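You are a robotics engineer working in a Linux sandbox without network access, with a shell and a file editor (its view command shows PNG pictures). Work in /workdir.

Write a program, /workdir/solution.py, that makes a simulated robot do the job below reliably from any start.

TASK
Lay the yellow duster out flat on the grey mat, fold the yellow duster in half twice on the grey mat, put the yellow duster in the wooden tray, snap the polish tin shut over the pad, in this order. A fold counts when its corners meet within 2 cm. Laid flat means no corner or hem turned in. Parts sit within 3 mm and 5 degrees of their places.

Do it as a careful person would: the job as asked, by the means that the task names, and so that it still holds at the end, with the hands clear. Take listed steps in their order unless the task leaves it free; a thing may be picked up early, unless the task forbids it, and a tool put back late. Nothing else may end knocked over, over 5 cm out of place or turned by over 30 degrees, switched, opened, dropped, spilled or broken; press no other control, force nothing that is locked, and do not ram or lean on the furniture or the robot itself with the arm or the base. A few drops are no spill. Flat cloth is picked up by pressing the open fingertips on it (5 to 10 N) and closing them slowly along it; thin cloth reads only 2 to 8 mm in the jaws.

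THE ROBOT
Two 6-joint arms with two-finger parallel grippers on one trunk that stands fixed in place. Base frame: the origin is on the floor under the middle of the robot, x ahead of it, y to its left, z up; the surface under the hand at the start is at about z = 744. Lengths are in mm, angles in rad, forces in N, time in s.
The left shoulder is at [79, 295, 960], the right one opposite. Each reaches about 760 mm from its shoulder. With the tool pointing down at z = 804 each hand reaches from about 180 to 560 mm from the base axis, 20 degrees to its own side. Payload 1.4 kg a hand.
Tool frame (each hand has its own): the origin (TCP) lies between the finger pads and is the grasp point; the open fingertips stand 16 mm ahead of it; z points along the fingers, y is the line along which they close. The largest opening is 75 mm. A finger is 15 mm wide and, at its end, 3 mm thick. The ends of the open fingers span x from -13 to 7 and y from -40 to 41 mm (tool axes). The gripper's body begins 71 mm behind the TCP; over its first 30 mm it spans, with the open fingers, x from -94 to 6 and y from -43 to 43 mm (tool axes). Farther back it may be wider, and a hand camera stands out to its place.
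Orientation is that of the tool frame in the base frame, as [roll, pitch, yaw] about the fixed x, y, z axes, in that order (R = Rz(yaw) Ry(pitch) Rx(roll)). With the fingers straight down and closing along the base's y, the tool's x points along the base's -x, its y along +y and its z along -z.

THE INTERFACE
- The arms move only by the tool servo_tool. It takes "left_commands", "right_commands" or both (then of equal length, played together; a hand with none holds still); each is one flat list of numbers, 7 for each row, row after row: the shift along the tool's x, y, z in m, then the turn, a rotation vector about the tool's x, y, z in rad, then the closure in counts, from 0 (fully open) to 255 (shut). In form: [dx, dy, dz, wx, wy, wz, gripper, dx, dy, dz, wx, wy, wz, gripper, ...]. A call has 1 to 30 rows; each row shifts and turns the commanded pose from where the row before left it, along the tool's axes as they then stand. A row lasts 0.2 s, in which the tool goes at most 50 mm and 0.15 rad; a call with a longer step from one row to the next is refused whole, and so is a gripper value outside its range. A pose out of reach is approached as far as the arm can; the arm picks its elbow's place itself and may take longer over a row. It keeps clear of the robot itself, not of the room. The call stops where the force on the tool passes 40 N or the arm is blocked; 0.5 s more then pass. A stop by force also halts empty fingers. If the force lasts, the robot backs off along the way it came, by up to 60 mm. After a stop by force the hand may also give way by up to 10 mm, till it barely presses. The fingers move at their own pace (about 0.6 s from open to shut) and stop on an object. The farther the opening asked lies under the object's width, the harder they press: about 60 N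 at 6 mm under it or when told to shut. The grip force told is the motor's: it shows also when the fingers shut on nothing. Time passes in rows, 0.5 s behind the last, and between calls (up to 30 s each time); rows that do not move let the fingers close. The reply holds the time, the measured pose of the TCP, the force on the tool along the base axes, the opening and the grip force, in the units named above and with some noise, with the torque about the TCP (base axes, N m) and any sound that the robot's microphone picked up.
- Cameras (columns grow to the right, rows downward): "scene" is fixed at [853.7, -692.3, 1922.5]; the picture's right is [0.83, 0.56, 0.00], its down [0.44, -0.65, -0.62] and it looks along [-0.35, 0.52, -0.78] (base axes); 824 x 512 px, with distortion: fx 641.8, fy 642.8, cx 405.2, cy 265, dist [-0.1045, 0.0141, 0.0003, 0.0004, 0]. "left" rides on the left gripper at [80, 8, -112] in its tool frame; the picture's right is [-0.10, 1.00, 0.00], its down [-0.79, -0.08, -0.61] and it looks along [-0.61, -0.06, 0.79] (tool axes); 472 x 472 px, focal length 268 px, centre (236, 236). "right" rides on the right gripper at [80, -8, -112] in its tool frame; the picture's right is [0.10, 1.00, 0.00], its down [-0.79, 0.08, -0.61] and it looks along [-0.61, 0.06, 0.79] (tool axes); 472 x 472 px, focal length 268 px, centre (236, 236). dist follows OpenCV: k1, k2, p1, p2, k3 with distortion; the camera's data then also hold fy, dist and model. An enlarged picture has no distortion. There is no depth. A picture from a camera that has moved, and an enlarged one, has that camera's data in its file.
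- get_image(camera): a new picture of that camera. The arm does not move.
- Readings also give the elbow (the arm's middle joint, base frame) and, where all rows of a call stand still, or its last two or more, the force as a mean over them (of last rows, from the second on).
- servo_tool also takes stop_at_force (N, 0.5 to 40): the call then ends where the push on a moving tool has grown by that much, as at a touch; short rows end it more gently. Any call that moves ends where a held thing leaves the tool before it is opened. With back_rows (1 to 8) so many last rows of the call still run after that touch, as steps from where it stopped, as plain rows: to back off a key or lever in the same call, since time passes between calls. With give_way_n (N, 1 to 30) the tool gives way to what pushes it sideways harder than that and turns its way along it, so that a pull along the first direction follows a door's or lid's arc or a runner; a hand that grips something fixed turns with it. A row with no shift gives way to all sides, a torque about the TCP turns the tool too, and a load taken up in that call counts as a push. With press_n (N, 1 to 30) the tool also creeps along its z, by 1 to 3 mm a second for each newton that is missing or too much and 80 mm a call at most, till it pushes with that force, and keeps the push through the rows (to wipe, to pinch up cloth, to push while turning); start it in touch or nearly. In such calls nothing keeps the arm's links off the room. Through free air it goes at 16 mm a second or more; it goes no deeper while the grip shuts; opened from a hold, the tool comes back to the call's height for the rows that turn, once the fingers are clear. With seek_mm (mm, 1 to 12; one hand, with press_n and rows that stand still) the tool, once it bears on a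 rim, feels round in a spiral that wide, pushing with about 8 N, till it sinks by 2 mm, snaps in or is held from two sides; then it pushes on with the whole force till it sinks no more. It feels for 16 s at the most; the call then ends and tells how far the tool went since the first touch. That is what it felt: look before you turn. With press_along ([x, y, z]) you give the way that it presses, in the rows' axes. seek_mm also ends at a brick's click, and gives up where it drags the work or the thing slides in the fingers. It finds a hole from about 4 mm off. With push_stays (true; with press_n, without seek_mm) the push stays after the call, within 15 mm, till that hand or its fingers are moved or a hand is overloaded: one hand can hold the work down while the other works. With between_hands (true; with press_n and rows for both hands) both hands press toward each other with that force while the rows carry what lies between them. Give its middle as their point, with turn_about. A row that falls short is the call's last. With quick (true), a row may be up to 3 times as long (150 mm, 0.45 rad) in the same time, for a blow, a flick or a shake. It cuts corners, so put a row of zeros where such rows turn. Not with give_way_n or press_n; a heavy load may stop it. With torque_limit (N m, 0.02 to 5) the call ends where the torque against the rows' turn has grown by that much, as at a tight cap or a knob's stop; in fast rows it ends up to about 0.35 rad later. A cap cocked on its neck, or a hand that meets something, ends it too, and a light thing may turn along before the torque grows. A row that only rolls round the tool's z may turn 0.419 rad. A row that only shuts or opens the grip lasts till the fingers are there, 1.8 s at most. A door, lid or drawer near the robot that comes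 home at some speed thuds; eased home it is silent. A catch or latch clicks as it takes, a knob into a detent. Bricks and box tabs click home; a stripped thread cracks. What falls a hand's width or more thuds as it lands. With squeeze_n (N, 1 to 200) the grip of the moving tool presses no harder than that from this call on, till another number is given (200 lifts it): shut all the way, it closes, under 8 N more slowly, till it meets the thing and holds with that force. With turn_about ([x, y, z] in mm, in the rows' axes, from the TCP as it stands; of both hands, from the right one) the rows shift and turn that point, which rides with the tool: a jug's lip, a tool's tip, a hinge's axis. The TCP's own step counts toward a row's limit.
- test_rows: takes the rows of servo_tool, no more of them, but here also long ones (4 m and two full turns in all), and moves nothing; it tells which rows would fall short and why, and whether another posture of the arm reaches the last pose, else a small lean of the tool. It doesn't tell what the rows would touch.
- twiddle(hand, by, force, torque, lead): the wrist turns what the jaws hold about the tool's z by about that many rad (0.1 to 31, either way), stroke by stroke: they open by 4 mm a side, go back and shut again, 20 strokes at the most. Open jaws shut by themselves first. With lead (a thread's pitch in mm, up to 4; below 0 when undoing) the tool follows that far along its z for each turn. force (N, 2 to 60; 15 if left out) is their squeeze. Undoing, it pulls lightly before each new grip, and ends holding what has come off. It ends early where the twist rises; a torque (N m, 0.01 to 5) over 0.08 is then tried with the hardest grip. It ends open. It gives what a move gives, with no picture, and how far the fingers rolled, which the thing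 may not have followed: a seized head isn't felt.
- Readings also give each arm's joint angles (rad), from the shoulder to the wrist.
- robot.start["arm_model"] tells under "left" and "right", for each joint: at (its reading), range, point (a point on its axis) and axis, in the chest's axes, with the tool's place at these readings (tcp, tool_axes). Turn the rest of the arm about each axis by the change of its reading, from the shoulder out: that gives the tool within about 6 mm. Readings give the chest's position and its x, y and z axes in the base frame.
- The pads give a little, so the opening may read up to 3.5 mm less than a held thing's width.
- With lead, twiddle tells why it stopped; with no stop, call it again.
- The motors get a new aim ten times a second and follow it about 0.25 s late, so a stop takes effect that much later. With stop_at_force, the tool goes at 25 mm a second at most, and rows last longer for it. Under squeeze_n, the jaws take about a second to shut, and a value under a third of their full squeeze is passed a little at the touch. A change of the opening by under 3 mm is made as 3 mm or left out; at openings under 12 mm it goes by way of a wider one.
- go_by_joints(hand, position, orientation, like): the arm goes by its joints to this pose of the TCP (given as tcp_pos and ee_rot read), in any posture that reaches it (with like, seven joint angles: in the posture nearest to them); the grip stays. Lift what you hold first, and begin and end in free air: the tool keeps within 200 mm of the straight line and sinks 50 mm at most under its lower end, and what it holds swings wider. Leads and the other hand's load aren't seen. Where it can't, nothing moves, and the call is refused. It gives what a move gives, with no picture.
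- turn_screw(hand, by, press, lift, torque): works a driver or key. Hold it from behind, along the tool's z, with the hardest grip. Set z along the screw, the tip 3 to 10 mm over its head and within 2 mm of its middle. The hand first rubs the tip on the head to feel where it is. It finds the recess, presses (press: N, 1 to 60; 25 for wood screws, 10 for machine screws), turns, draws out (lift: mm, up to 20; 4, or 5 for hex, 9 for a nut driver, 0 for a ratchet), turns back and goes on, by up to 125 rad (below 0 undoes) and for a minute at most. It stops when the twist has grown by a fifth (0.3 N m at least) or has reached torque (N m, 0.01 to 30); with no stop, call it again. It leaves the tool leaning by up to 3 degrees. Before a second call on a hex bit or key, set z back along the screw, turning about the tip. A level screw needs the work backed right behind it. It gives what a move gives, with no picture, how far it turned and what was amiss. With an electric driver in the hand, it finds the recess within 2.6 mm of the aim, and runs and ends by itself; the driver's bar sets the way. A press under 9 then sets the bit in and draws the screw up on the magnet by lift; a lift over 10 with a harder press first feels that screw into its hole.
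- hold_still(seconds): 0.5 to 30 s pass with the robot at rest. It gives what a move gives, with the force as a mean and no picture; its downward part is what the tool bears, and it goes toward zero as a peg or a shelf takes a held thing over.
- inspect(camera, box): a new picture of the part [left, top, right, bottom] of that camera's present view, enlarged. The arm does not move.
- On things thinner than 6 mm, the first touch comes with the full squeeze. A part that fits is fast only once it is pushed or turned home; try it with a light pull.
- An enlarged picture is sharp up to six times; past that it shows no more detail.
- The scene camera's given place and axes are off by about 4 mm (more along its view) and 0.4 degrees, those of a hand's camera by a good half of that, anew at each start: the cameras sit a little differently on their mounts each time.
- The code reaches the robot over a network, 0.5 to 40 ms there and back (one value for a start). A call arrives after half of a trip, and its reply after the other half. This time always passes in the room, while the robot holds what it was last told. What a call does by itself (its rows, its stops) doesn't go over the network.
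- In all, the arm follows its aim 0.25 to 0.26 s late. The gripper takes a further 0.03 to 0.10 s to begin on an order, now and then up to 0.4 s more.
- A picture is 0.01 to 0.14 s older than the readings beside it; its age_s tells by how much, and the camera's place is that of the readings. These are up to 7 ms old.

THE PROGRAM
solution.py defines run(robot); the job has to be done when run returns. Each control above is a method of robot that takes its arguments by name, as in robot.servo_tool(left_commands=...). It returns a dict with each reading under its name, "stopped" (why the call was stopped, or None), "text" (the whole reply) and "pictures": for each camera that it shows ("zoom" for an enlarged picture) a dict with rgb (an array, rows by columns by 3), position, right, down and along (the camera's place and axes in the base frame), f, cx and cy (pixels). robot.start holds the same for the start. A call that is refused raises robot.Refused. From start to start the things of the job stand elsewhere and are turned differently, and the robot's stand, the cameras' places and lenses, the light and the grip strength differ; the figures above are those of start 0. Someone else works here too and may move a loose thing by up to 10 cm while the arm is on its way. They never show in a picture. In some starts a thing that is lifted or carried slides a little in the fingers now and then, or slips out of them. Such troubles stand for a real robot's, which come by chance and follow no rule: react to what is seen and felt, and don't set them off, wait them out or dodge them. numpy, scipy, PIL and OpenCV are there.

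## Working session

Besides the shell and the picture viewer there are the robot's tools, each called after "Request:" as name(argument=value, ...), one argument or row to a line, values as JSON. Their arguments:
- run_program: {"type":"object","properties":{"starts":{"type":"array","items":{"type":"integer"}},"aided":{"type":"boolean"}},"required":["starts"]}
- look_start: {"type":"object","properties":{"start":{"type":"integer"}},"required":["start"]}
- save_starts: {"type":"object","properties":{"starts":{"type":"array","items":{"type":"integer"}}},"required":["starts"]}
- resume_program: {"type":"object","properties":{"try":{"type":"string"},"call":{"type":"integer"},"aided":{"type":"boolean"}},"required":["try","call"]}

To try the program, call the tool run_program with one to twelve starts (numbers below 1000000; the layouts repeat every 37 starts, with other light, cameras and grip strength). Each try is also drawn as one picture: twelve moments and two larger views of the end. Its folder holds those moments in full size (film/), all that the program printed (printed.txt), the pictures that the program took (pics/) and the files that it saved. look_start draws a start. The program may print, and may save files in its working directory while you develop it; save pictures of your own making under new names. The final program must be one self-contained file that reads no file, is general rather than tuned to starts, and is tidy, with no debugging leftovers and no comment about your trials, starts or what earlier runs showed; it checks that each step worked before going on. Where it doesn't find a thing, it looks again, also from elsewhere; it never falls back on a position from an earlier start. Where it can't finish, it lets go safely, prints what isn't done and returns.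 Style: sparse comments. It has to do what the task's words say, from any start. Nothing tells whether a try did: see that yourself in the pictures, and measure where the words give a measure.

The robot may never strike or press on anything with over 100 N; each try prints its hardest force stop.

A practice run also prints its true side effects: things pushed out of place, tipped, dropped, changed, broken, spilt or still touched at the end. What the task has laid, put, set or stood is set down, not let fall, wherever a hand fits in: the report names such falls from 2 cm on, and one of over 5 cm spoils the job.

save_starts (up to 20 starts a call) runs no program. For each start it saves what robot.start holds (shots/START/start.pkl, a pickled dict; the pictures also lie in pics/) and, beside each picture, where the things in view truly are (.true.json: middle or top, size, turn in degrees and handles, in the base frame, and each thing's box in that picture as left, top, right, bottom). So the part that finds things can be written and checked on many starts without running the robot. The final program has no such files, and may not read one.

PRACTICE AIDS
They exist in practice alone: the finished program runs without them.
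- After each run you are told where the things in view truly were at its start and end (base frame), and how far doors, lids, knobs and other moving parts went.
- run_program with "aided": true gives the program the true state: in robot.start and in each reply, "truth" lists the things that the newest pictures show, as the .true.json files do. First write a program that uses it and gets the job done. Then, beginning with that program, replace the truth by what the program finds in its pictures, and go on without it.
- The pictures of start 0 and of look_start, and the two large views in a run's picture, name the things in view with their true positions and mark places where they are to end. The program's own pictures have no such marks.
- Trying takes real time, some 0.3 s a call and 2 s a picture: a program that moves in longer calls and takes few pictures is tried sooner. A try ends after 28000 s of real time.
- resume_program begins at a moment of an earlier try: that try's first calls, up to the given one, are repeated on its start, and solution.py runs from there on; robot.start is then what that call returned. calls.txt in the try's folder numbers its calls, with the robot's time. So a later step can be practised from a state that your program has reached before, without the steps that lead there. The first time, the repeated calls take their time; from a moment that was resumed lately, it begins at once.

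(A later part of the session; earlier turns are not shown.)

```bash
cd /workdir; cat src/60_duster.py
```

```text
# ---------------------------------------------------------------- the duster

FAR_EDGE = 2
PATIENCE = 1500.0
TRAY_SIDE, TRAY_INSIDE, TRAY_RIM = 240.0, 226.0, 770.0
PACK_Z = MAT_Z + 8
MIDDLE_INSET = 15.0
FACING = {LEFT: -np.pi / 2, RIGHT: None}


class Duster:
    """Spreading, folding and stowing the duster. Places are in the work frame, which is square with the mat."""

    def __init__(self, bench):
        self.bench, self.rig, self.hands = bench, bench.rig, Hands(bench)
        self.mat_x, self.mat_y = bench.work.local(bench.mat.origin)
        self.near = self.mat_x - MAT_HALF[0]
        self.front = np.clip(290, self.near + 12, self.near + 110)
        self.middle = np.clip(0, self.mat_y - 58, self.mat_y + 58)
        self.chance, self.folded, self.size = np.random.default_rng(0), False, None

    def look(self, *cameras, besides=()):
        bench = self.bench
        views = [bench.scene_view() if camera == SCENE else bench.sighted(camera) for camera in cameras]
        outline = Outline(bench.mat, [*besides, *views])
        show(self.bench, outline)
        return outline

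    def survey(self, x=150):
        spots = {hand: self.bench.work.world((self.front + x, self.middle + 110 * side)) for hand, side in SIDEWAYS.items()}
        self.rig.go({hand: self.bench.overlook(hand, spot) for hand, spot in spots.items()}, rest=1)
        outline = self.look(SCENE, *HANDS)
        if outline.sure.mean() < 0.97 and outline.area > 0.9 * SIDE ** 2:
            hidden = outline.rim[~outline.sure]
            spots = {hand: max(hidden, key=lambda point: side * point[1]) for hand, side in SIDEWAYS.items()}
            hand = min(HANDS, key=lambda hand: norm(spots[hand] - ARM_BASE[hand][:2]))
            self.bench.park(set(HANDS) - {hand})
            self.rig.go({hand: self.bench.overlook(hand, (spots[hand] + outline.centre) / 2 - [70, 0])}, rest=1)
            outline = self.look(SCENE, hand, besides=outline.views)
        return outline

    def approach(self, poses, outline, height=70):
        """Hovers over the poses and makes sure that the duster still lies as it did."""
        if not poses:
            raise Setback('the duster is out of reach')
        self.hands.hover(poses, height)
        close = self.look(SCENE, *poses)
        if close.strayed(outline) > 12:
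            raise Setback('the duster has been moved')
        return close

    def corners_seen(self, camera, *guesses):
        """These corners as the camera sees them now."""
        seen = self.look(camera)
        return [guess if (corner := seen.corner_near(guess, 18)) is None else corner for guess in guesses]

    def stance(self, span, y):
        """The hands side by side, each turned as the line between them is, as far as its wrist allows."""
        rig, work = self.rig, self.bench.work
        turned = wrap(work.yaw + np.pi / 2 - heading(rig.tip(LEFT) - rig.tip(RIGHT)))
        stance = {}
        for hand, side in SIDEWAYS.items():
            ahead = bearing(hand, work.world((380, y + side * span / 2)))
            azimuth = np.clip(attitude(hand, *rig.pose(hand))[2] + turned, max(ahead, 0) - 1.6, min(ahead, 0) + 1.6)
            stance[hand] = vec(0, side * span / 2), tool(azimuth)
        return stance

    def square_stance(self, span):
        """The hands side by side, closing across the line between them."""
        rig, yaw = self.rig, self.bench.work.yaw
        return {hand: (vec(0, side * span / 2), tool(yaw + np.pi / 2 * np.sign(wrap(attitude(hand, *rig.pose(hand))[2] - yaw))))
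                for hand, side in SIDEWAYS.items()}

    # spreading

    def spread(self):
        """Hangs the duster from its nearest tips and trails it over the mat until a whole hem shows, then lays it out."""
        lays, spans = 0, [0]
        for count in range(40):
            if self.rig.jolts > 3:
                raise DeadEnd('the arms meet with too much resistance')
            if self.rig.state['time_s'] > PATIENCE:
                break
            try:
                outline = self.survey()
                if self.bench.mat.local(outline.centre)[1] > MAT_HALF[1] + 25:
                    self.retrieve(outline)
                    continue
                if self.folded:
                    self.folded = False
                    self.unfold(outline)
                    continue
                note('SURVEY', *flatness(self, outline))
                if lays:
                    if self.is_dog_eared(outline):
                        lays = 2
                    else:
                        outline = self.smooth_hem(outline)
                        if self.lies_flat(outline):
                            return outline
                tips = [tip for tip in outline.tips() if self.bench.on_mat(tip.point + 15 * tip.inward, (4, 6))]
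                hem = self.near_hem(outline, tips) if lays < 2 else None
                lays = lays + 1 if hem else 0
                if hem:
                    self.lay_out(hem, outline)
                    continue
                pair = self.choose_pair(outline, tips, 0.03 * np.clip(count - 4, 0, 8), 1.75 if spans[-1] or not count else 0)
                spans.append(norm(pair[LEFT][0].point - pair[RIGHT][0].point) if pair else 0)
                if len(spans) > 3 and np.ptp(spans[-3:]) < 40 and max(spans[-3:]) < SIDE - 20:
                    spans[-1] = 0
                if spans[-1]:
                    self.take_tips(pair, outline)
                    self.trail()
                else:
                    self.fetch(outline, tips, high=count > 0)
            except Setback as setback:
                note('SETBACK', setback)
                print(f'Setback: {setback}.')
                self.hands.give_back()
        raise DeadEnd('the duster does not lie flat')

    def leeway(self):
        """The checks keep a safety margin; so many mm of it are given up as the tries go on."""
        return np.interp(self.rig.state['time_s'], (500, 1100), (0, 3))

    def lies_flat(self, outline):
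        shape, leeway = Rectangle(outline, self.bench.work), self.leeway()
        return (shape.dent < 14 + 2 * leeway and shape.misfit(SIDE, SIDE) < 13 + leeway
                and self.bench.on_mat(shape.corners, -4))

    def is_dog_eared(self, outline):
        """Whether the duster is open but for a far corner; laying it out by the same hem would not cure that."""
        shape = Rectangle(outline, self.bench.work)
        return outline.area > 0.95 * SIDE ** 2 and any(
            outline.distance(shape.corners[index]) > 17 or self.is_blunt(shape, index) for index in (2, 3))

    def smooth_hem(self, outline):
        """Draws out the pleats along the near hem of a duster that is nearly flat."""
        most = 32
        for _ in range(2):
            shape = Rectangle(outline, self.bench.work)
            middle, along = shape.middle(FAR_EDGE)
            side, depth = Frame(middle, heading(along)).local(outline.rim).T
            slack = np.where((depth > 270) & (abs(side) < 160) & outline.sure, SIDE - depth, 0)
            if outline.area < 0.92 * SIDE ** 2 or shape.dent > 32 or not 10 < slack.max() < most:
                break
            point, out, way, most = outline.rim[slack.argmax()], across(along), min(slack.max() + 8, 34), slack.max() - 2
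            hand, pinch = LEFT if point[1] > -60 else RIGHT, Pinch(point - 48 * out, out, 40, play=0.3)
            pose = self.hands.pose_for(hand, pinch)
            if not pose:
                break
            note('SMOOTH', hand, float(slack.max()), point)
            self.bench.park(set(HANDS) - {hand})
            self.hands.hover({hand: pose}, 60)
            self.hands.stroke(hand, pinch, pose, way, way / 2)
            outline = self.survey()
            note('SURVEY', *flatness(self, outline))
        return outline

    def is_blunt(self, shape, index):
        """Whether the corner is wide just behind its tip."""
        rig, corner, hand = self.rig, shape.corners[index], LEFT if index in (0, 3) else RIGHT
        spots = Grid(Frame(corner, heading(corner - shape.centre)), 36, 0.5).level(MAT_Z + 2)
        close = rig.look(SCENE, rig.window(rig.scene, spots[::8, ::8].reshape(-1, 3)))
        if not (close.sample(close.hidden, spots[36:-36, 36:-36]) < 0.5).all():
            self.bench.park(set(HANDS) - {hand})
            rig.go({hand: self.bench.overlook(hand, corner, 380)}, rest=1)
            close = rig.look(hand, rig.window(rig.look(hand), spots[::8, ::8].reshape(-1, 3)))
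        cloth = largest(close.sample(close.yellow(), spots) > 0.5)
        tip = np.flatnonzero(cloth.sum(0) > 1).max(initial=0)
        width = 0.5 * cloth[:, max(tip - 10, 0):tip + 1].any(1).sum()
        blunted(close, index, corner, width, tip / 2 - 36) #dev
        return width > 24 + 2 * self.leeway()

    def near_hem(self, outline, tips):
        """Each hand's corner, if a whole hem lies straight on the near side."""
        work = self.bench.work
        for left, right in itertools.permutations([tip for tip in tips if tip.angle < 2.2], 2):
            line = right.point - left.point
            hem = Frame(left.point, heading(line))
            along, back = hem.local(outline.rim).T
            front = (along > 20) & (along < norm(line) - 20) & (back < 60)
            if abs(norm(line) - SIDE + 10) < 26 and hem.y @ work.x > 0.8 and front.any() and abs(back[front]).max() < 24:
                sides = along[(back > 30) & (back < 70)]
                if len(sides) and abs(sides.min()) < 24 and abs(sides.max() - norm(line)) < 24:
                    return {hand: outline.corner(tip.point, np.array([side * hem.x, hem.y]))
                            for tip, (hand, side) in zip((left, right), SIDEWAYS.items())}
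        return None

    def take_hem(self, corners, outline, near=True, inset=0):
        """Pinches the top layer's near or far hem at each hand's corner."""
        hands, along = self.hands, unit(corners[RIGHT] - corners[LEFT])
        edges = {hand: np.array([side * along, across(along if near else -along)]) for hand, side in SIDEWAYS.items()}

        def pinch(hand, outline):
            return hem_pinch(outline.corner(corners[hand], edges[hand]) + inset * edges[hand].sum(0), *edges[hand], FACING[hand])

        self.approach(hands.poses_for({hand: pinch(hand, outline) for hand in HANDS}), outline)
        for hand in HANDS:
            hands.grasp(hand, lambda _: pinch(hand, self.look(hand)))
        hands.lift(HANDS, 60)

    def lay_out(self, corners, outline):
        """Flings the duster out by its near corners and draws it onto the mat."""
        hands, front, y = self.hands, self.front, self.middle
        note('LAY out')
        self.take_hem(corners, outline)
        stance = self.square_stance(SIDE - 2 * HEM_INSET + 13)
        hands.carry(stance, [(500, y, 365)], rest=3)
        snap(self, 'taut')
        fling = ((590, 370), (675, 370), (715, 355), (680, 285), (600, 195), (front + 190, 130))
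        hands.carry(stance, [(x, y, height) for x, height in fling], quick=True)
        hands.carry(stance, [(front + HEM_BITE + x, y, height) for x, height in ((26, 50), (-4, 22), (8, 6))], step=40)
        hands.smooth_out(HANDS)

    def choose_pair(self, outline, tips, whim, least):
        """The two tips that most likely are neighbouring corners and that the hands can take together."""
        ahead = outline.rim @ self.bench.work.x

        def worth(tip):
            x = tip.point @ self.bench.work.x
            return tip.quality + min(ahead.max() - x, 220) / 400 + 0.3 * (x < ahead.min() + 25) * (tip.angle < 2.3)

        def merit(left, right):
            return (worth(left) + worth(right) + 0.7 * (left.link(right) + right.link(left))
                    + np.interp(norm(left.point - right.point), (170, 340, 420), (0, 0.3, -0.2)) + self.chance.normal(0, whim))

        def uncrossed(left, right):
            forward, aside = left.point - right.point
            return np.hypot(forward, aside) > 170 and aside > (60 if forward < 0 else -0.15 * forward)

        pairs = [(merit(*pair), *pair) for pair in itertools.permutations(tips, 2) if uncrossed(*pair)]
        for score, left, right in sorted(pairs, key=lambda pair: -pair[0])[:20]:
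            for others in ((right.point, left.point), (None, None)):
                choice = dict(zip(HANDS, zip((left, right), others)))
                if score > least and self.hands.poses_for({hand: tip_pinch(*aim) for hand, aim in choice.items()}):
                    note('LAY pair', round(score, 2), left.point, right.point, 'q', float(left.quality), float(right.quality), 'links', float(left.link(right)), float(right.link(left)), others[0] is not None)
                    return choice
        return None

    def take_tips(self, choice, outline):
        """Pinches each hand's (tip, other point) where a close look shows it."""
        close = self.approach(self.hands.poses_for({hand: tip_pinch(*aim) for hand, aim in choice.items()}), outline)
        for hand, (tip, other) in choice.items():
            def aim(attempt):
                tips = (self.look(SCENE, hand) if attempt else close).tips()
                seen = min(tips + [tip], key=lambda found: norm(found.point - tip.point) + 25 * (found is tip))
                seen.quality = tip.quality
                pinch = tip_pinch(seen, other, inside=attempt < 2)
                return pinch if self.hands.pose_for(hand, pinch) else tip_pinch(tip, other)

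            self.hands.grasp(hand, aim)
        self.hands.lift(choice, 70)

    def trail(self):
        """Hangs the duster from both hands and draws it away over the mat, so that its free corners lie nearest."""
        hands = self.hands
        span = hands.span()
        y = min(self.middle, self.mat_y + 215 - span / 2)
        hands.carry(self.stance(span - 5, y), [(480, y, 380)])
        span = hands.stretch(430)
        snap(self, 'taut')
        y, hem = min(self.middle, self.mat_y + 205 - span / 2), max(self.front + 20, 335)
        stance, stops = self.stance(span, y), np.array([(-75, 385), (-60, 335), (100, 215), (275, 135), (285, 14)])
        hands.carry(stance, [(hem + x, y, height) for x, height in stops])
        outline = self.look(SCENE, *HANDS)
        ahead, aside = self.bench.work.local(outline.rim).T
        length, over = hem + 285 - ahead.min(), aside[ahead < ahead.min() + 120].max() - self.mat_y - MAT_HALF[1]
        note('TRAILED', float(length), float(over))
        if 20 < length < 210 and outline.sure[ahead.argmin()] or over > 0:
            stops = np.maximum(np.vstack([(240, 330), stops]) * np.clip(length + 70, 180, 350) / 350, [-60, 14])
            hands.carry(stance, [(hem + x, y - np.clip(over + 30, 0, 100), height) for x, height in stops])
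        hands.let_go(HANDS)

    def fetch(self, outline, tips, high):
        """Draws the duster across the mat by one tip, to where both hands can get at it."""
        rig, hands, work = self.rig, self.hands, self.bench.work
        goal = work.world((max(self.front, 330) + 130, self.middle - 20))
< truncated lines 279-358 >
...or hand in waiting:
                aim = pinch(hand, *self.corners_seen(hand, *sides[hand]))
                hands.grasp(hand, lambda _: aim)
            seen = again and self.look(SCENE, *HANDS)
            waiting = [hand for hand in HANDS if again and lopsided(hand, seen)]
            if waiting:
                hands.smooth_out(waiting, even=True)
                hands.hover({hand: poses[hand] for hand in waiting}, 140)

    def fold_once(self, outline):
        """Lifts the duster by the middles of its sides and trails both halves away from the crease."""
        hands, work = self.hands, self.bench.work
        flat = Rectangle(outline, work)
        note('FLAT', *flatness(self, outline))
        self.flat = true('yellow duster') #dev
        self.take_middles({LEFT: flat.corners[[0, 3]], RIGHT: flat.corners[[1, 2]]}, outline)
        hands.lift(HANDS, 200)
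        stance = self.square_stance(SIDE - 2 * MIDDLE_INSET + 5)
        crease, y = max(self.near + 16, 300), np.clip(-205, self.mat_y - 62, self.mat_y + 62)
        hands.carry(stance, [(crease + 280, y, 200)], rest=3)
        snap(self, 'half')
        stops = [(265, 160), (205, 130), (60, 40), (30, 16), (16, 7)]
        hands.carry(stance, [(crease + x, y, height) for x, height in stops], step=36)
        hands.let_go(HANDS, 30, 14)
        self.folded = True
        outline = self.survey(crease + 85 - self.front)
        strip = Rectangle(outline, work)
        note('STRIP', 'lengths', strip.lengths, 'dent', float(strip.dent), 'flat was', flat.lengths, measure())
        if strip.dent > 14 or abs(strip.lengths - [flat.width, flat.depth / 2] * 2).max() > 14:
            raise Setback('the first fold is not neat')
        return outline

    def fold_twice(self, outline):
        """Takes the strip's left corners, draws it toward them and lays them on its right corners."""
        rig, hands, work = self.rig, self.hands, self.bench.work
        strip = Rectangle(outline, work)
        frame = Frame((0, 0), strip.yaw)

        bite = 29
        layers(self.flat)

        def pinch(hand, corner):
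            if hand == LEFT:
                return Pinch(corner + frame.world((18, -23)), toward(strip.yaw + 2.21), 41, play=0.2, facing=strip.yaw - 2.5, thickness=3)
            return Pinch(corner + frame.world((-17, -bite)), toward(strip.yaw + 1.72), bite + 10, play=0.05, facing=strip.yaw + 0.15, thickness=3)

        def take(hand, index):
            hands.grasp(hand, lambda _: pinch(hand, self.look(SCENE, hand).corner(strip.corners[index], strip.inward(index))))

        def held(*attitudes):
            return {hand: from_attitude(vec(*work.world((x, y)), work.yaw + azimuth)) for hand, (x, y, azimuth) in zip(HANDS, attitudes)}

        def carry(tips, attitudes, stops):
            hands.carry({hand: (work.local(tips[hand]), attitudes[hand]) for hand in tips}, stops, step=36, rest=2)

        raised, low = held((-0.5, -0.56, -2.3), (0.9, -0.15, 0.3)), held((-0.45, -0.4, -2.75), (0.9, -0.1, 0.15))
        rig.go({RIGHT: (at(work.world(work.local(strip.centre) + [0, -150]), MAT_Z + 260), tool(work.yaw), None)})
        self.approach(hands.poses_for({LEFT: pinch(LEFT, strip.corners[0])}), outline, 75)
        take(LEFT, 0)
        rig.go({LEFT: (rig.tip(LEFT) + 10 * UP, raised[LEFT], None)})
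        self.approach(hands.poses_for({RIGHT: pinch(RIGHT, strip.corners[3])}), outline, 75)
        for _ in range(3):
            take(RIGHT, 3)
            peek(rig, RIGHT, 'nip')
            tips = {hand: rig.tip(hand)[:2] for hand in HANDS}
            if self.peels_both(frame):
                break
        else:
            raise Setback('the fingers do not catch both layers')
        note('CLEAR', clearance({hand: rig.pose(hand) for hand in HANDS}))
        drag = min(self.mat_y + 240, 30) - work.local(strip.centre)[1]
        tips[LEFT] = tips[LEFT] + 10 * frame.y
        carry(tips, raised, [(0, -70, 90), (0, drag / 2 - 85, 220), (0, drag - 133, 220), (0, drag - 150, 165)])
        note('CLEAR', clearance({hand: rig.pose(hand) for hand in HANDS}))
        ends, frame = self.look(SCENE).right_end(strip.yaw, strip.depth, strip.middle(1)[0] + drag * work.y)
        note('ENDS guessed', (strip.corners[[1, 2]] + drag * work.y).ravel(), 'seen', np.ravel(ends), 57.3 * (frame.yaw - strip.yaw), measure())
        tips = {hand: end + frame.world(inset) for hand, end, inset in zip(HANDS, ends, ((14, 24), (-23, bite - 1)))}
        carry(tips, low, [(0, 125, 115), (0, 75, 60)])
        shift = self.look(RIGHT).corner(ends[1], np.array([-frame.x, frame.y])) - ends[1]
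        note('ENDS shift', shift, measure())
        tips = {hand: tip + shift for hand, tip in tips.items()}
        carry(tips, low, [(0, 45, 26), (0, 0, 15)])
        rig.settle({hand: (at(tips[hand], MAT_Z + 14), None, None) for hand in HANDS})
        peek(rig, RIGHT, 'laid', half=130)
        rig.move({LEFT: [(rig.tip(LEFT) - at(10 * frame.y, -2), None, closure(22)), (rig.tip(LEFT) - at(30 * frame.y, -8), None, None)]}, rows=3)
        hands.withdraw([LEFT])
        self.pin(ends[1] + shift + frame.world((-45, strip.width / 2)), frame)
        rig.move({RIGHT: [(rig.tip(RIGHT) + 3 * UP, None, closure(16)), (rig.tip(RIGHT) - at(40 * frame.y, -5), None, None)]}, rows=3)
        self.iron(ends[1] + shift, frame)
        self.bench.park([LEFT])
        self.size = vec(strip.width / 2, strip.depth)
        self.check_corners(RIGHT, ends[1] + shift, frame)
        self.bench.park([RIGHT])
        self.seen_folded()

    def seen_folded(self):
        """The outline of the duster, which has to lie twice folded on the mat."""
        self.rig.go({LEFT: self.bench.overlook(LEFT, self.look(SCENE).centre, 360)}, rest=1)
        outline = self.look(LEFT)
        pack = Rectangle(outline, self.bench.work)
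        note('PACK', 'lengths', pack.lengths, 'dent', float(pack.dent), 'size', self.size, measure())
        if pack.dent > 16 or abs(pack.lengths - [*self.size] * 2).max() > 18:
            raise Setback('the second fold is not neat')
        return outline

    def peels_both(self, frame):
        """Peels the held end back; if a layer stays on the mat, the right hand puts its corner down again."""
        rig, hands = self.rig, self.hands
        tips = {hand: rig.tip(hand)[:2] for hand in HANDS}

        def lead(*stops):
            rig.go({hand: [(at(tip + y * frame.y, MAT_Z + height), None, None) for y, height in stops]
                    for hand, tip in tips.items()}, step=30, rest=1)

        lead((-22, 28), (-65, 50))
        view = rig.look(RIGHT)
        bared = Grid(Frame(rig.tip(RIGHT)[:2] + frame.world((5, 55)), frame.yaw), 18, 2).level(MAT_Z + 2)
        left = np.nanmean(view.sample(view.yellow(), bared))
        marked(view, bared, f'peel {left:.2f}')
        if left < 0.06 and hands.holds(RIGHT):
            return True
        lead((-20, 32), (5, 18), (3, 8))
        hands.let_go([RIGHT], 30, 14)
        return False

    def pin(self, crease, frame):
        """Presses the left hand's fingertips on the folded duster just inside its crease."""
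        rig, R = self.rig, from_attitude(at(-0.15 * frame.x, frame.yaw))
        rig.go({LEFT: [(at(rig.tip(LEFT), MAT_Z + 100), None, closure(2)), (at(crease, MAT_Z + 90), R, None)]}, rest=1)
        along, beyond = Frame(crease, frame.yaw).local(self.look(LEFT).rim).T
        edge = beyond[(abs(along) < 25) & (abs(beyond) < 25)]
        note('PIN', float(np.median(edge)) if len(edge) else None, clearance({hand: rig.pose(hand) for hand in HANDS}))
        spot = crease + frame.y * ((np.median(edge) if len(edge) else 0) - 15)
        rig.go({LEFT: [(at(spot, MAT_Z + height), R, None) for height in (50, 18)]}, step=30)
        self.bench.touch(LEFT)
        self.bench.press(LEFT, force=22, push_stays=True)

    def iron(self, corner, frame):
        """Strokes the corners of the pinned duster flat."""
        rig, bench = self.rig, self.bench
        R, start = from_attitude(vec(*frame.world((0.4, -0.2)), frame.yaw + 0.1)), at(corner + frame.world((-13, 55)), MAT_Z)
        rig.go({RIGHT: [(rig.tip(RIGHT) + 40 * UP, None, None), (start + 55 * UP, R, closure(4)), (start + 16 * UP, R, None)]}, step=30)
        note('CLEAR', clearance({hand: rig.pose(hand) for hand in HANDS}))
        bench.touch(RIGHT, 4)
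        pin = rig.tip(LEFT) #dev
        bench.press(RIGHT, (rig.tip(RIGHT) - at(80 * frame.y, 0), None, None), rows=10, force=4)
        note('IRON', rig.tip(RIGHT) - start, rig.force(RIGHT), rig.force(LEFT), rig.tip(LEFT) - pin)
        rig.go({RIGHT: (rig.tip(RIGHT) + 60 * UP, None, None)})
        rig.go({LEFT: [(rig.tip(LEFT) + height * UP, None, None) for height in (14, 90)]}, step=14)

    def check_corners(self, hand, corner, frame):
        """Makes sure that the top layer's corner lies on the others."""
        rig, inward = self.rig, np.array([-frame.x, frame.y])
        pose = self.bench.peering(hand, frame, at(corner + (20, 15) @ inward, PACK_Z))
        rig.go({hand: [(at(rig.tip(hand), max(rig.tip(hand)[2], pose[0][2])), None, None), pose]}, rest=1)
        view = self.bench.sighted(hand)
        outline = Outline(self.bench.mat, [view], z=PACK_Z - 2)
        corner = outline.corner(outline.corner(corner, inward, 40), inward)
        around = [at(corner + spot @ inward, PACK_Z) for spot in itertools.product((-20, 70), repeat=2)]
        close = rig.look(hand, rig.window(view, around))
        DBG.clear() #dev
        y = top_edge(close, corner + 6 * inward[0], *inward, PACK_Z)
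        x = top_edge(close, corner + (y + 5) * inward[1], *inward[::-1], PACK_Z)
        keeps(self, hand, [view, close], Frame(corner, frame.yaw), (x, y))
        end = min(outer_edge(close, corner + way * inward[0], inward[1], PACK_Z - 3) for way in (4, 10, 16))
        side = min(outer_edge(close, corner + way * inward[1], inward[0], PACK_Z - 3) for way in (end + 4, end + 10, y + 5))
        L = layers() #dev
        note('TRIM', hand, 0, *([[]] if L is None else (L[1:] - L[0]).round().astype(int).tolist()), 'offset', vec(x - side, y - end), 'corner', corner, measure())
        if np.hypot(x - side, y - end) > 18 + self.leeway():
            raise Setback('the corners do not meet')

    # stowing

    def find_tray(self):
        bench, rig = self.bench, self.rig
        for spot in ((0, 400), (-60, 330), (40, 470)):
            rig.go({LEFT: bench.overlook(LEFT, bench.mat.world(spot), 440)}, rest=1)
            tray = self.tray_in([bench.sighted(LEFT), bench.scene_view()])
            if tray:
                return tray
        raise Setback('the wooden tray is not in sight')

    def tray_in(self, views):
        """The tray's frame, or None. The walls that face the last camera widen its outline."""
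        try:
            outline = Outline(Frame(self.bench.mat.world((0, 300)), self.bench.mat.yaw), views, View.wooden, TRAY_RIM - 3, 3)
        except Setback:
            return None
        shape = Rectangle(outline, self.bench.work)
        tray, excess = Frame(shape.centre, shape.yaw), vec(shape.depth, shape.width) - TRAY_SIDE
        note('TRAY', shape.centre, shape.lengths, float(shape.dent), tray.world(-np.sign(tray.local(views[-1].position)) * excess / 2), (true('wooden tray') or {}).get('centre'))
        if shape.lengths.min() < TRAY_SIDE - 15 or excess.max() > 40 or shape.dent > 25:
            return None
        return Frame(tray.world(-np.sign(tray.local(views[-1].position)) * np.maximum(excess, 0) / 2 * (len(views) < 2)), tray.yaw)

    def take_pack(self):
        """The right hand stands the crease up and the left one takes all layers by their faces; tells where."""
        rig, hands = self.rig, self.hands
        outline = self.seen_folded()
        pack = Rectangle(outline, self.bench.work)
        crease = Frame(pack.corners[0], pack.yaw)

        def pose(x, y, height, lean):
            return at(crease.world((x, y)), MAT_Z + height), from_attitude(at(lean * crease.x, crease.yaw))

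        def pinch(attempt):
            return Pinch(crease.world((29, -22 - 3 * attempt)), crease.y, 31 + 3 * attempt, play=0.1, gentle=True)

        rig.go({LEFT: (*pose(95, 150, 190, -0.3), closure(68))})
        close = self.approach(hands.poses_for({RIGHT: pinch(0)}), outline)
        crease = Frame(close.corner(crease.origin, pack.inward(0)), pack.yaw)
        hands.grasp(RIGHT, pinch)
        rise = [(*pose(29, y, height, lean), None) for y, height, lean in ((-28, 24, 0.3), (-42, 41, 0.7), (-55, 48, 1.05))]
        rig.go({RIGHT: rise}, step=15, rest=1)
        hands.confirm([RIGHT])
        thickness = hands.clamp(LEFT, *pose(95, -56, 12, -0.25), crease.y)
        note('CLAMP', thickness, rig.gap(LEFT), rig.gap(RIGHT), clearance({hand: rig.pose(hand) for hand in HANDS}), measure())
        held = thickness > 3.4
        if not held:
            hands.let_go([LEFT], 60)
            rig.go({RIGHT: rise[1::-1]}, step=15)
        hands.let_go([RIGHT], 16)
        self.bench.park([RIGHT])
        if not held:
            raise Setback('the fingers do not catch all layers')
        return vec(95 - pack.depth / 2, pack.width / 2 - 56)

    def stow(self):
        """Trails the folded duster over the tray's rim."""
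        rig, hands = self.rig, self.hands
        tray = self.find_tray()
        x, end = tried(3, self.take_pack, hands.give_back)
        seen = self.tray_in([self.bench.scene_view()])
        if seen and norm(seen.origin - tray.origin) > 14:
            tray = seen
        lag, start = tray.local(rig.tip(LEFT)) - (x, 0)
        stops = [(0.8, start + 25, 22), (0.35, -185, 38), (-0.15, -150, 46), (-0.1, -100, 50), (-0.05, -60, 45), (0, -20, 32),
                 (0, 15, 24), (0, end + 4, 14)]
        rig.go({LEFT: [(at(tray.world((x + share * lag, max(y, start))), MAT_Z + height), tool(tray.yaw), None)
                       for share, y, height in stops]}, step=24)
        hands.confirm([LEFT])
        hands.let_go([LEFT], 56, 20)
        pack = self.stowed(tray)
        self.check_corners(LEFT, pack.corners[2], Frame((0, 0), pack.yaw))

    def stowed(self, tray):
        """The folded duster's shape, which has to lie within the tray."""
        self.rig.go({LEFT: self.bench.overlook(LEFT, tray.origin, 380)}, rest=1)
        outline = self.look(LEFT)
        tray = self.tray_in(outline.views) or tray
        pack = Rectangle(outline, tray)
        note('STOWED', 'lengths', pack.lengths, 'dent', float(pack.dent), 'reach', tray.local(outline.rim).min(0), tray.local(outline.rim).max(0), 'yaw', 57.3 * (pack.yaw - tray.yaw), 'size', self.size, measure())
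        closeup(self, outline)
        if abs(tray.local(outline.rim)).max() > TRAY_SIDE / 2 + 3:
            raise Setback('the duster does not lie within the tray')
        if pack.dent > 20 or abs(pack.lengths - [*self.size] * 2).max() > 30:
            raise Setback('the duster has come out of its folds')
        return pack
```

```bash
cd /workdir; sed -n 272,362p src/60_duster.py; cat src/80_run.py; cat dev/ends.py
```

```text
            hands.carry(stance, [(hem + x, y - np.clip(over + 30, 0, 100), height) for x, height in stops])
        hands.let_go(HANDS)

    def fetch(self, outline, tips, high):
        """Draws the duster across the mat by one tip, to where both hands can get at it."""
        rig, hands, work = self.rig, self.hands, self.bench.work
        goal = work.world((max(self.front, 330) + 130, self.middle - 20))
        way = unit(goal - outline.centre) if norm(goal - outline.centre) > 40 else -work.y
        aims = [(hand, tip) for tip in tips or outline.tips() for hand in HANDS if hands.pose_for(hand, tip_pinch(tip))]
        if not aims:
            raise Setback('the duster is out of reach')
        if high:
            hand, tip = max(aims, key=lambda aim: aim[1].quality + 0.2 * (aim[0] == RIGHT) - aim[1].point[0] / 500
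                            + self.chance.normal(0, 0.1))
        else:
            hand, tip = max(aims, key=lambda aim: aim[1].point @ way + 60 * ((aim[0] == RIGHT) == (way[1] < 0)))
        note('FETCH', hand, high, tip.point)
        self.bench.park(set(HANDS) - {hand})
        self.take_tips({hand: (tip, None)}, outline)
        if high:
            return self.hang(hand)
        end = self.bench.mat.local(rig.tip(hand)[:2] + goal - outline.centre + 80 * way)
        end = self.bench.mat.world(np.clip(end, -190, 190))
        end[0] = np.clip(end[0], 340, 580)
        rig.go({hand: [(at(end, MAT_Z + height), None, None) for height in (70, 12)]})
        hands.let_go([hand])

    def hang(self, hand):
        """Hangs the duster from one hand and trails it across the mat."""
        x, side = max(self.front + 50, 350), -SIDEWAYS[hand]
        stops = [(x + 60, 0, 400), (x, 150, 400), (x + 50, -40, 200), (x + 130, -190, 70), (x + 140, -200, 12)]
        self.hands.carry({hand: (vec(0, 0), tool(0))}, [(x, self.mat_y + side * y, height) for x, y, height in stops])
        self.hands.let_go([hand])

    def unfold(self, outline):
        """Opens a fold that went wrong, by its top layer."""
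        shape = Rectangle(outline, self.bench.work)
        note('UNFOLD', shape.lengths, float(shape.dent))
        if shape.width > SIDE - 30 and shape.dent < 40:
            self.take_hem({LEFT: shape.corners[3], RIGHT: shape.corners[2]}, outline, near=False, inset=20)
            return self.trail()
        corner = min(outline.rim, key=lambda point: norm(point - shape.corners[2]))
        self.take_top(RIGHT, even_pinch(corner + 50 * unit(outline.centre - corner), shape.inward(2)[1]), outline)
        self.hang(RIGHT)

    def take_top(self, hand, pinch, outline):
        self.bench.park(set(HANDS) - {hand})
        self.approach(self.hands.poses_for({hand: pinch}), outline, 90)
        self.hands.grasp(hand, lambda _: pinch)
        self.hands.lift([hand], 70)

    def retrieve(self, outline):
        """Lifts the duster out of the tray by its top layer and trails it onto the mat."""
        work, tray = self.bench.work, self.find_tray()
        points = outline.points[::7]
        room = np.minimum([outline.distance(point) for point in points], abs(abs(tray.local(points)).max(1) - TRAY_INSIDE / 2))
        spot = min(points[room > min(room.max(), 50) - 5], key=lambda point: point @ (work.y - work.x / 2))
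        note('RETRIEVE', spot, float(room.max()))
        self.take_top(LEFT, even_pinch(spot, work.y), outline)
        (x, y), near = work.local(spot), max(self.front, 330) + 110
        stops = [(x, y - 20, 200), (near, y - 70, 420), (near, self.mat_y + 130, 420), (near, self.mat_y + 90, 200),
                 (near, self.mat_y - 40, 70), (near, self.mat_y - 50, 14)]
        self.hands.carry({LEFT: (vec(0, 0), tool(work.yaw))}, stops)
        self.hands.let_go([LEFT])
        self.folded = False

    # folding

    def take_middles(self, sides, outline):
        """Pinches each hand's side halfway between its near and far corner, anew if the cloth gathers unevenly."""
        hands = self.hands

        def pinch(hand, near, far):
            out = unit(near - far)
            return even_pinch((near + far) / 2 + SIDEWAYS[hand] * MIDDLE_INSET * across(out), out, FACING[hand])

        def lopsided(hand, seen):
            near, far = sides[hand]
            found = [seen.corner_near(corner + 15 * way * unit(far - near), 28) for corner, way in ((near, 1), (far, -1))]
            note('LOPSIDED', hand, *[None if corner is None else float(norm(corner - self.rig.tip(hand)[:2])) for corner in found], measure(), self.rig.tip(hand))
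            return self.rig.gap(hand) > 6 or all(corner is not None for corner in found) and np.ptp(
                np.linalg.norm(found - self.rig.tip(hand)[:2], axis=1)) > 14

        poses, waiting = hands.poses_for({hand: pinch(hand, *sides[hand]) for hand in HANDS}), HANDS
        self.approach(poses, outline, 140)
        for again in (True, False):
            for hand in waiting:
                aim = pinch(hand, *self.corners_seen(hand, *sides[hand]))
                hands.grasp(hand, lambda _: aim)
            seen = again and self.look(SCENE, *HANDS)
            waiting = [hand for hand in HANDS if again and lopsided(hand, seen)]
# ---------------------------------------------------------------- the job

class Job:
    STEPS = ('laying the duster out', 'folding it', 'putting it in the tray', 'putting the pad in the tin',
             'snapping the tin shut')

    def __init__(self, robot):
        self.bench, self.done = Bench(robot), 0

    def get_ready(self):
        self.bench.find_mat()
        self.bench.calibrate()

    def do_duster(self):
        duster = Duster(self.bench)

        def whole():
            self.done = 0
            outline = duster.spread()
            self.done = 1
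            duster.fold_twice(duster.fold_once(outline))
            self.done = 2
            duster.stow()
            self.done = 3

        tried(12, whole, duster.hands.give_back)

    def do_tin(self):
        tin = Tin(self.bench)
        self.bench.park([RIGHT])
        for step in (tin.put_pad, tin.put_lid):
            tried(5, step, tin.give_back)
            self.done += 1


def run(robot):
    job = Job(robot)
    try:
        tried(2, job.get_ready, job.bench.park)
        job.do_duster()
        job.do_tin()
        print('Done.')
    except (Setback, DeadEnd, robot.Refused) as trouble:
        print(f'Not done: {", ".join(Job.STEPS[job.done:])} ({trouble}).')
    with contextlib.suppress(Setback, robot.Refused):
        job.bench.park()
exec(open('/workdir/dev/lib.py').read())
import re
for d in sorted(glob.glob('runs/0[5-7]*_start*')):
    try: L=open(d+'/log.txt').read().split('\n')
    except: continue
    for i,l in enumerate(L):
        if l.startswith('STRIP'): s=np.array(re.search(r'lengths \[(.*?)\]',l).group(1).split(),float)
        if l.startswith('ENDS guessed') and L[i-1].startswith('VIEW'):
            o=pickle.load(open(f"{d}/o{int(L[i-1].split()[1]):02d}.pkl",'rb')); ol=Outline.__new__(Outline); ol.rim,ol.sure=o['rim'],o['sure']
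            g,sn=[np.array(x.split(),float).reshape(2,2) for x in re.findall(r'\[([^\[\]]*?)\]',l)[:2]]
            e,f=ol.right_end(heading(g[1]-g[0]),norm(g[1]-g[0]),g.mean(0))
            C=np.array(o['truth']['own_corners']); C=C[C[:,2].argsort()[:2]]
            print(d[5:],(np.array(e)-sn).round().ravel(),'to true',(C[:,:2].mean(0)-e[1]).round(),'guess',(np.mean(e,0)-g.mean(0)).round())
```

```bash
cd /workdir; cat src/50_hands.py; grep -n "ground" src/*.py dev/debug.py; grep -n "wrist" src/00_geometry.py
```

```text
# ---------------------------------------------------------------- pinching and carrying cloth

HEM_INSET, HEM_BITE = 10.0, 51.0
SIDEWAYS = {LEFT: 1, RIGHT: -1}


class Pinch:
    """Where the inner fingertip bears, the way to the outer one and the gap between them.

    The inner fingertip stays in its place as they close, unless the pinch is even.
    """

    def __init__(self, inner, out, gap, even=False, play=0.45, facing=None, thickness=0, gentle=False):
        self.out, self.gap, self.play, self.facing = out, gap, play, facing
        self.thickness, self.gentle = thickness, gentle
        self.centre = inner + out * gap / 2
        self.slide = 0 if even else gap / 2


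def tip_pinch(tip, other=None, inside=True):
    """A corner is pinched across the hem that leads to the other point, well inside so that its tip is not creased."""
    if tip.quality < 0.55 or not inside:
        return Pinch(tip.point + 38 * tip.inward, -tip.inward, 44)
    if other is None:
        return Pinch(tip.point + 52 * tip.inward, -tip.inward, 42)
    sign = 1 if across(tip.inward) @ (other - tip.point) > 0 else -1
    along, back = (toward(heading(tip.inward) + way * sign * tip.angle / 2) for way in (1, -1))
    return Pinch(tip.point + 12 * along + 47 * back, -back, 38, play=0.3)


def hem_pinch(corner, along, back, facing):
    """A pinch across the hem that runs along from a corner, with both fingertips on the cloth."""
    return Pinch(corner + HEM_INSET * along + HEM_BITE * back, -back, 42, play=0.15, facing=facing)


def even_pinch(centre, out, facing=None, gap=40):
    return Pinch(centre - out * gap / 2, out, gap, even=True, facing=facing)


class Hands:
    """The two hands at work on cloth."""

    def __init__(self, bench):
        self.bench, self.rig = bench, bench.rig
        self.outer, self.bite = {}, {}
        self.force = 12

    def pose_for(self, hand, pinch, near=None):
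        """A pose with both fingertips on the mat, or None."""
        rig, tip = self.rig, at(pinch.centre, MAT_Z)
        square = heading(pinch.out) + np.pi / 2
        near = next(azimuth for azimuth in (near, pinch.facing, bearing(hand, tip) / 2) if azimuth is not None)

        def cost(flip, swing, tilt):
            return 1.5 * abs(swing) + abs(tilt - 0.05) + 0.5 * abs(wrap(square + flip + swing - near))

        options = itertools.product((0, np.pi), np.linspace(-pinch.play, pinch.play, 7), np.arange(-0.5, 0.66, 0.05))
        for flip, swing, tilt in sorted(options, key=lambda option: cost(*option)):
            R = tool(square + flip + swing, tilt)
            if rig.reaches(hand, tip, R) and rig.reaches(hand, tip + 60 * UP, R, 0.02) and self.bench.clears(tip, R):
                return tip + at(toward(square + flip + swing), 0) * np.clip(40 * tilt - 3, -8, 4), R
        return None

    def poses_for(self, pinches):
        """A pose for each hand's pinch, or None if the hands cannot take them together."""
        poses = {hand: self.pose_for(hand, pinch) for hand, pinch in pinches.items()}
        return poses if all(poses.values()) and (len(poses) < 2 or clearance(poses) > 55) else None

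    def hover(self, poses, height):
        self.rig.go({hand: [(tip + max(height, 130) * UP, R, OPEN), (tip + height * UP, R, OPEN)]
                     for hand, (tip, R) in poses.items()}, rest=1)

    def holds(self, hand):
        return self.rig.grip[hand] > 250 and self.rig.gap(hand) > 1.0

    def uneven(self, hand, about=np.zeros(3)):
        """From -1 to 1, which fingertip bears the load."""
        rig = self.rig
        R, force = rig.pose(hand)[1], rig.force(hand)
        torque = 1000 * rig.torque(hand) - np.cross(R @ about, force)
        return torque @ R[:, 0] / max(force[2], 6) / (rig.gap(hand) / 2 + 3)

    def level(self, hand, force=8):
        """Rocks the hand until both fingertips bear alike."""
        last = 0
        for _ in range(5):
            R, uneven = self.rig.pose(hand)[1], self.uneven(hand)
            note('   uneven', float(uneven), 'slope', float(57.3 * R[2, 1]), 'outer', float(-self.outer[hand] * uneven), float(-57.3 * self.outer[hand] * R[2, 1]))
            if abs(uneven) < 0.5:
                return
            crossed = last * uneven < 0
            rock = np.sign(uneven) * (0.011 if crossed else 0.022)
            self.bench.press(hand, (None, R @ turn([rock, 0, 0]), None), rows=2, force=force)
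            if crossed:
                return
            last = uneven

    def sloped(self, hand, R, thickness, gap):
        """R, rocked so that the outer fingertip is on the mat while the inner one is on the cloth."""
        return R @ turn([self.outer[hand] * np.clip(thickness / (gap + 3), -0.2, 0.2), 0, 0])

    def gather(self, hand, thickness):
        """Closes in steps, rocking and moving the hand so that the inner fingertip pins the layers and stays put."""
        rig = self.rig
        (start, R), wide, out, lead = rig.pose(hand), rig.gap(hand), self.outward(hand), 3.0
        R = self.sloped(hand, R, -thickness, wide)
        for gap in (*np.linspace(wide, 13, 4)[1:], 0):
            lag = (wide - max(gap, 4)) / 2 + (rig.tip(hand) - start) @ out
            turned = self.sloped(hand, R, thickness, (gap + rig.gap(hand)) / 2)
            self.bench.press(hand, [(rig.tip(hand) - lead * out, turned, None),
                                    (rig.tip(hand) - (lead + lag) * out, None, closure(gap))], rows=2, force=self.force)
            lag = (wide - rig.gap(hand)) / 2 + (rig.tip(hand) - start) @ out
            uneven = self.uneven(hand, TIP)
            note('   gather', rig.gap(hand), 'lead', float(lead), 'lag', float(lag), 'slope', float(-57.3 * self.outer[hand] * rig.pose(hand)[1][2, 1]), 'outer', float(-self.outer[hand] * uneven))
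            R = R @ turn([0.012 * np.clip(uneven - 0.2 * self.outer[hand], -1, 1), 0, 0])
            lead = np.clip(lead + 0.5 * lag, 0, 6)

    def alight(self, hand, pinch, pose):
        """Sets the open fingertips down."""
        tip, R = pose
        self.outer[hand], self.bite[hand] = np.sign(R[:2, 1] @ pinch.out), pinch.gap
        for height in (30, 6):
            self.rig.move({hand: (tip + height * UP, self.sloped(hand, R, pinch.thickness, pinch.gap), closure(pinch.gap))}, step=30)
        self.bench.touch(hand, self.force if pinch.thickness else 8)

    def nip(self, hand, pinch, pose):
        """Presses the open fingertips on the cloth and closes them along it."""
        rig = self.rig
        tip, R = pose #dev
        self.alight(hand, pinch, pose)
        err = rig.tip(hand) - tip #dev
        self.level(hand, self.force if pinch.thickness else 8)
        if pinch.thickness:
            self.gather(hand, pinch.thickness)
        else:
            self.bench.press(hand, (rig.tip(hand) - self.outward(hand) * pinch.slide, None, SHUT), rows=7)
        for _ in range(2):
            if rig.grip[hand] < SHUT:
                self.bench.press(hand, (None, None, SHUT), rows=3)
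        if rig.grip[hand] < SHUT or rig.gap(hand) > 4:
            rig.move({hand: (None, None, SHUT)})
        note('NIP', hand, '=>', rig.gap(hand), 'at', tip[:2], 'err', err, 'att', attitude(hand, tip, R) * 57.3)
        return self.holds(hand)

    def peck(self, hand, pinch, pose):
        """Takes a bulging crease without dragging the top layer toward it."""
        self.alight(hand, pinch, pose)
        start, out = self.rig.tip(hand), self.outward(hand)
        for gap, relief in ((pinch.gap, 4), (20, 0), (10, 0), (0, 0)):
            goal = at(start - ((pinch.gap - gap) / 2 + 3) * out, self.rig.tip(hand)[2] + relief)
            self.rig.move({hand: (goal, None, closure(gap))}, rows=3)
            note('   peck', self.rig.gap(hand), float((pinch.gap - self.rig.gap(hand)) / 2 + (self.rig.tip(hand) - start) @ out), self.rig.force(hand))
        self.rig.move({hand: (None, None, SHUT)})
        note('NIP', hand, 'peck =>', self.rig.gap(hand), measure())
        return self.holds(hand)

    def clamp(self, hand, tip, R, out):
        """Comes down over a standing edge and shuts on its faces; tells how thick it is."""
        rig = self.rig
        self.outer[hand] = np.sign(R[:2, 1] @ out)
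        rig.go({hand: [(tip - back * R[:, 2], R, None) for back in (110, 70)]})
        rig.go({hand: (tip, R, None)}, step=25)
        rig.settle({hand: (tip, R, None)})
        peek(rig, hand, 'down', half=150)
        rig.move({hand: (None, None, SHUT)}, rows=6, squeeze_n=15)
        thickness = rig.gap(hand)
        rig.move({hand: (None, None, SHUT)}, squeeze_n=200)
        return thickness

    def grasp(self, hand, aim):
        """From the hover, pinches where aim(attempt) sees fit, until the cloth is caught."""
        rig = self.rig
        hover = rig.pose(hand)
        for attempt in range(3):
            pinch = aim(attempt)
            pose = self.pose_for(hand, pinch, attitude(hand, *hover)[2])
            if pose is None:
                break
            if (self.peck if pinch.gentle else self.nip)(hand, pinch, pose):
                return
            rig.move({hand: [(rig.tip(hand) + 20 * UP, None, None), (*hover, OPEN)]}, rest=1)
        raise Setback('the fingers do not catch the duster')

    def lift(self, hands, height):
        self.rig.go({hand: (at(self.rig.tip(hand), MAT_Z + height), None, None) for hand in hands})
        self.confirm(hands)

    def confirm(self, hands):
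        if not all(map(self.holds, hands)):
            raise Setback('the duster slipped out of the fingers')

    def span(self):
        return norm(self.rig.tip(LEFT) - self.rig.tip(RIGHT))

    def stretch(self, most, step=26):
        """Draws the hands apart until the cloth is taut; tells their distance."""
        rig = self.rig
        for _ in range(16):
            self.confirm(HANDS)
            apart = unit(rig.tip(RIGHT) - rig.tip(LEFT))
            pull = (rig.force(LEFT) - rig.force(RIGHT)) @ apart / 2
            if pull > 3 or self.span() > most:
                break
            size = step if pull < 1.5 else step / 2
            rig.move({hand: (rig.tip(hand) + share * size * apart, None, None)
                      for hand, share in zip(HANDS, (-0.35, 0.65))})
        note('stretch', self.span(), float(pull))
        return self.span() - min(3 * max(pull, 0), 14)

    def carry(self, stance, stops, **options):
        """Takes the hands through (x, y, height) in the work frame; stance holds each one's (offset, R)."""
        work = self.bench.work
        self.rig.go({hand: [(at(work.world(vec(x, y) + offset), MAT_Z + height), R, None) for x, y, height in stops]
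                     for hand, (offset, R) in stance.items()}, **options)
        self.confirm(stance)

    def outward(self, hand):
        return at(unit(self.rig.pose(hand)[1][:2, 1]), 0) * self.outer[hand]

    def withdraw(self, hands):
        rig = self.rig
        rig.move({hand: (rig.tip(hand) - 80 * rig.pose(hand)[1][:, 2], None, None) for hand in hands})

    def let_go(self, hands, gap=36, shift=0):
        """Opens just above the table; with a shift, the outer fingertip gives way to the cloth."""
        rig = self.rig
        rig.move({hand: (rig.tip(hand) + shift * self.outward(hand), None, closure(gap)) for hand in hands}, rows=3)
        self.withdraw(hands)

    def smooth_out(self, hands, even=False):
        """Opens while pressing, so that the outer fingertips, or all of them, draw the pinched ridge flat."""
        rig = self.rig
        for _ in range(4):
            heights = {hand: rig.tip(hand)[2] for hand in hands}
            rig.move({hand: STAY for hand in hands}, rows=4, press_n=9)
            if all(heights[hand] - rig.tip(hand)[2] < 1.5 for hand in hands):
                break
        apart = unit(rig.tip(LEFT) - rig.tip(RIGHT))
        shifts = {hand: (self.bite[hand] / 2 + 19) * self.outward(hand) + 8 * SIDEWAYS[hand] * apart for hand in hands}
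        rig.move({hand: (rig.tip(hand) + shifts[hand] * (not even), None, closure(self.bite[hand] + 4)) for hand in hands},
                 rows=7, press_n=6)
        self.withdraw(hands)

    def stroke(self, hand, pinch, pose, way, shift):
        """Sets the fingertips down, and opens them by that way while the hand shifts outward."""
        rig = self.rig
        self.alight(hand, pinch, pose)
        self.level(hand)
        start = rig.tip(hand) #dev
        self.bench.press(hand, (rig.tip(hand) + shift * self.outward(hand), None, closure(pinch.gap + way)), rows=7)
        note('STROKE', hand, float(way), float(shift), float((rig.tip(hand) - start) @ self.outward(hand)), rig.gap(hand), rig.force(hand), float(self.uneven(hand) * self.outer[hand]))
        rig.move({hand: [(rig.tip(hand) + height * UP, None, None) for height in (15, 90)]})

    def give_back(self):
        """Lowers whatever cloth is still held onto the mat, and lets go."""
        rig = self.rig
        holding = [hand for hand in HANDS if self.holds(hand)]
        for hand in set(HANDS) - set(holding):
            rig.move({hand: (None, None, closure(max(rig.gap(hand), 30)))})
            self.bench.park([hand])
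        if holding:
            middle = np.mean([rig.tip(hand) for hand in holding], axis=0)
            place = at(self.bench.mat.world(np.clip(self.bench.mat.local(middle), -60, 60)), middle[2])
            place[0] = np.clip(place[0], 380, 520)
            if middle[2] < MAT_Z + 110 and self.bench.on_mat(middle, 10):
                place = middle
            over = {hand: rig.tip(hand) + place - middle for hand in holding}
            rig.move({hand: [(tip, None, None), (at(tip, MAT_Z + 12), None, None)] for hand, tip in over.items()})
            self.let_go(holding)


src/10_camera.py:39:    def ground(self, pixels, z):
111:    wrist = tip - R @ (TIP + [44, 0, 166.3])
112:    swing = bearing(hand, wrist)
119:    knuckle = wrist - link * (np.sin(pitch) * out + np.cos(pitch) * UP)
127:                 (norm((wrist - shoulder)[:2]) - 70) / 100)
128:    points = [ARM_BASE[hand], shoulder, elbow, knuckle, wrist, wrist]
135:    _, _, elbow, knuckle, wrist, _ = posture(hand, tip, R)[0]
```

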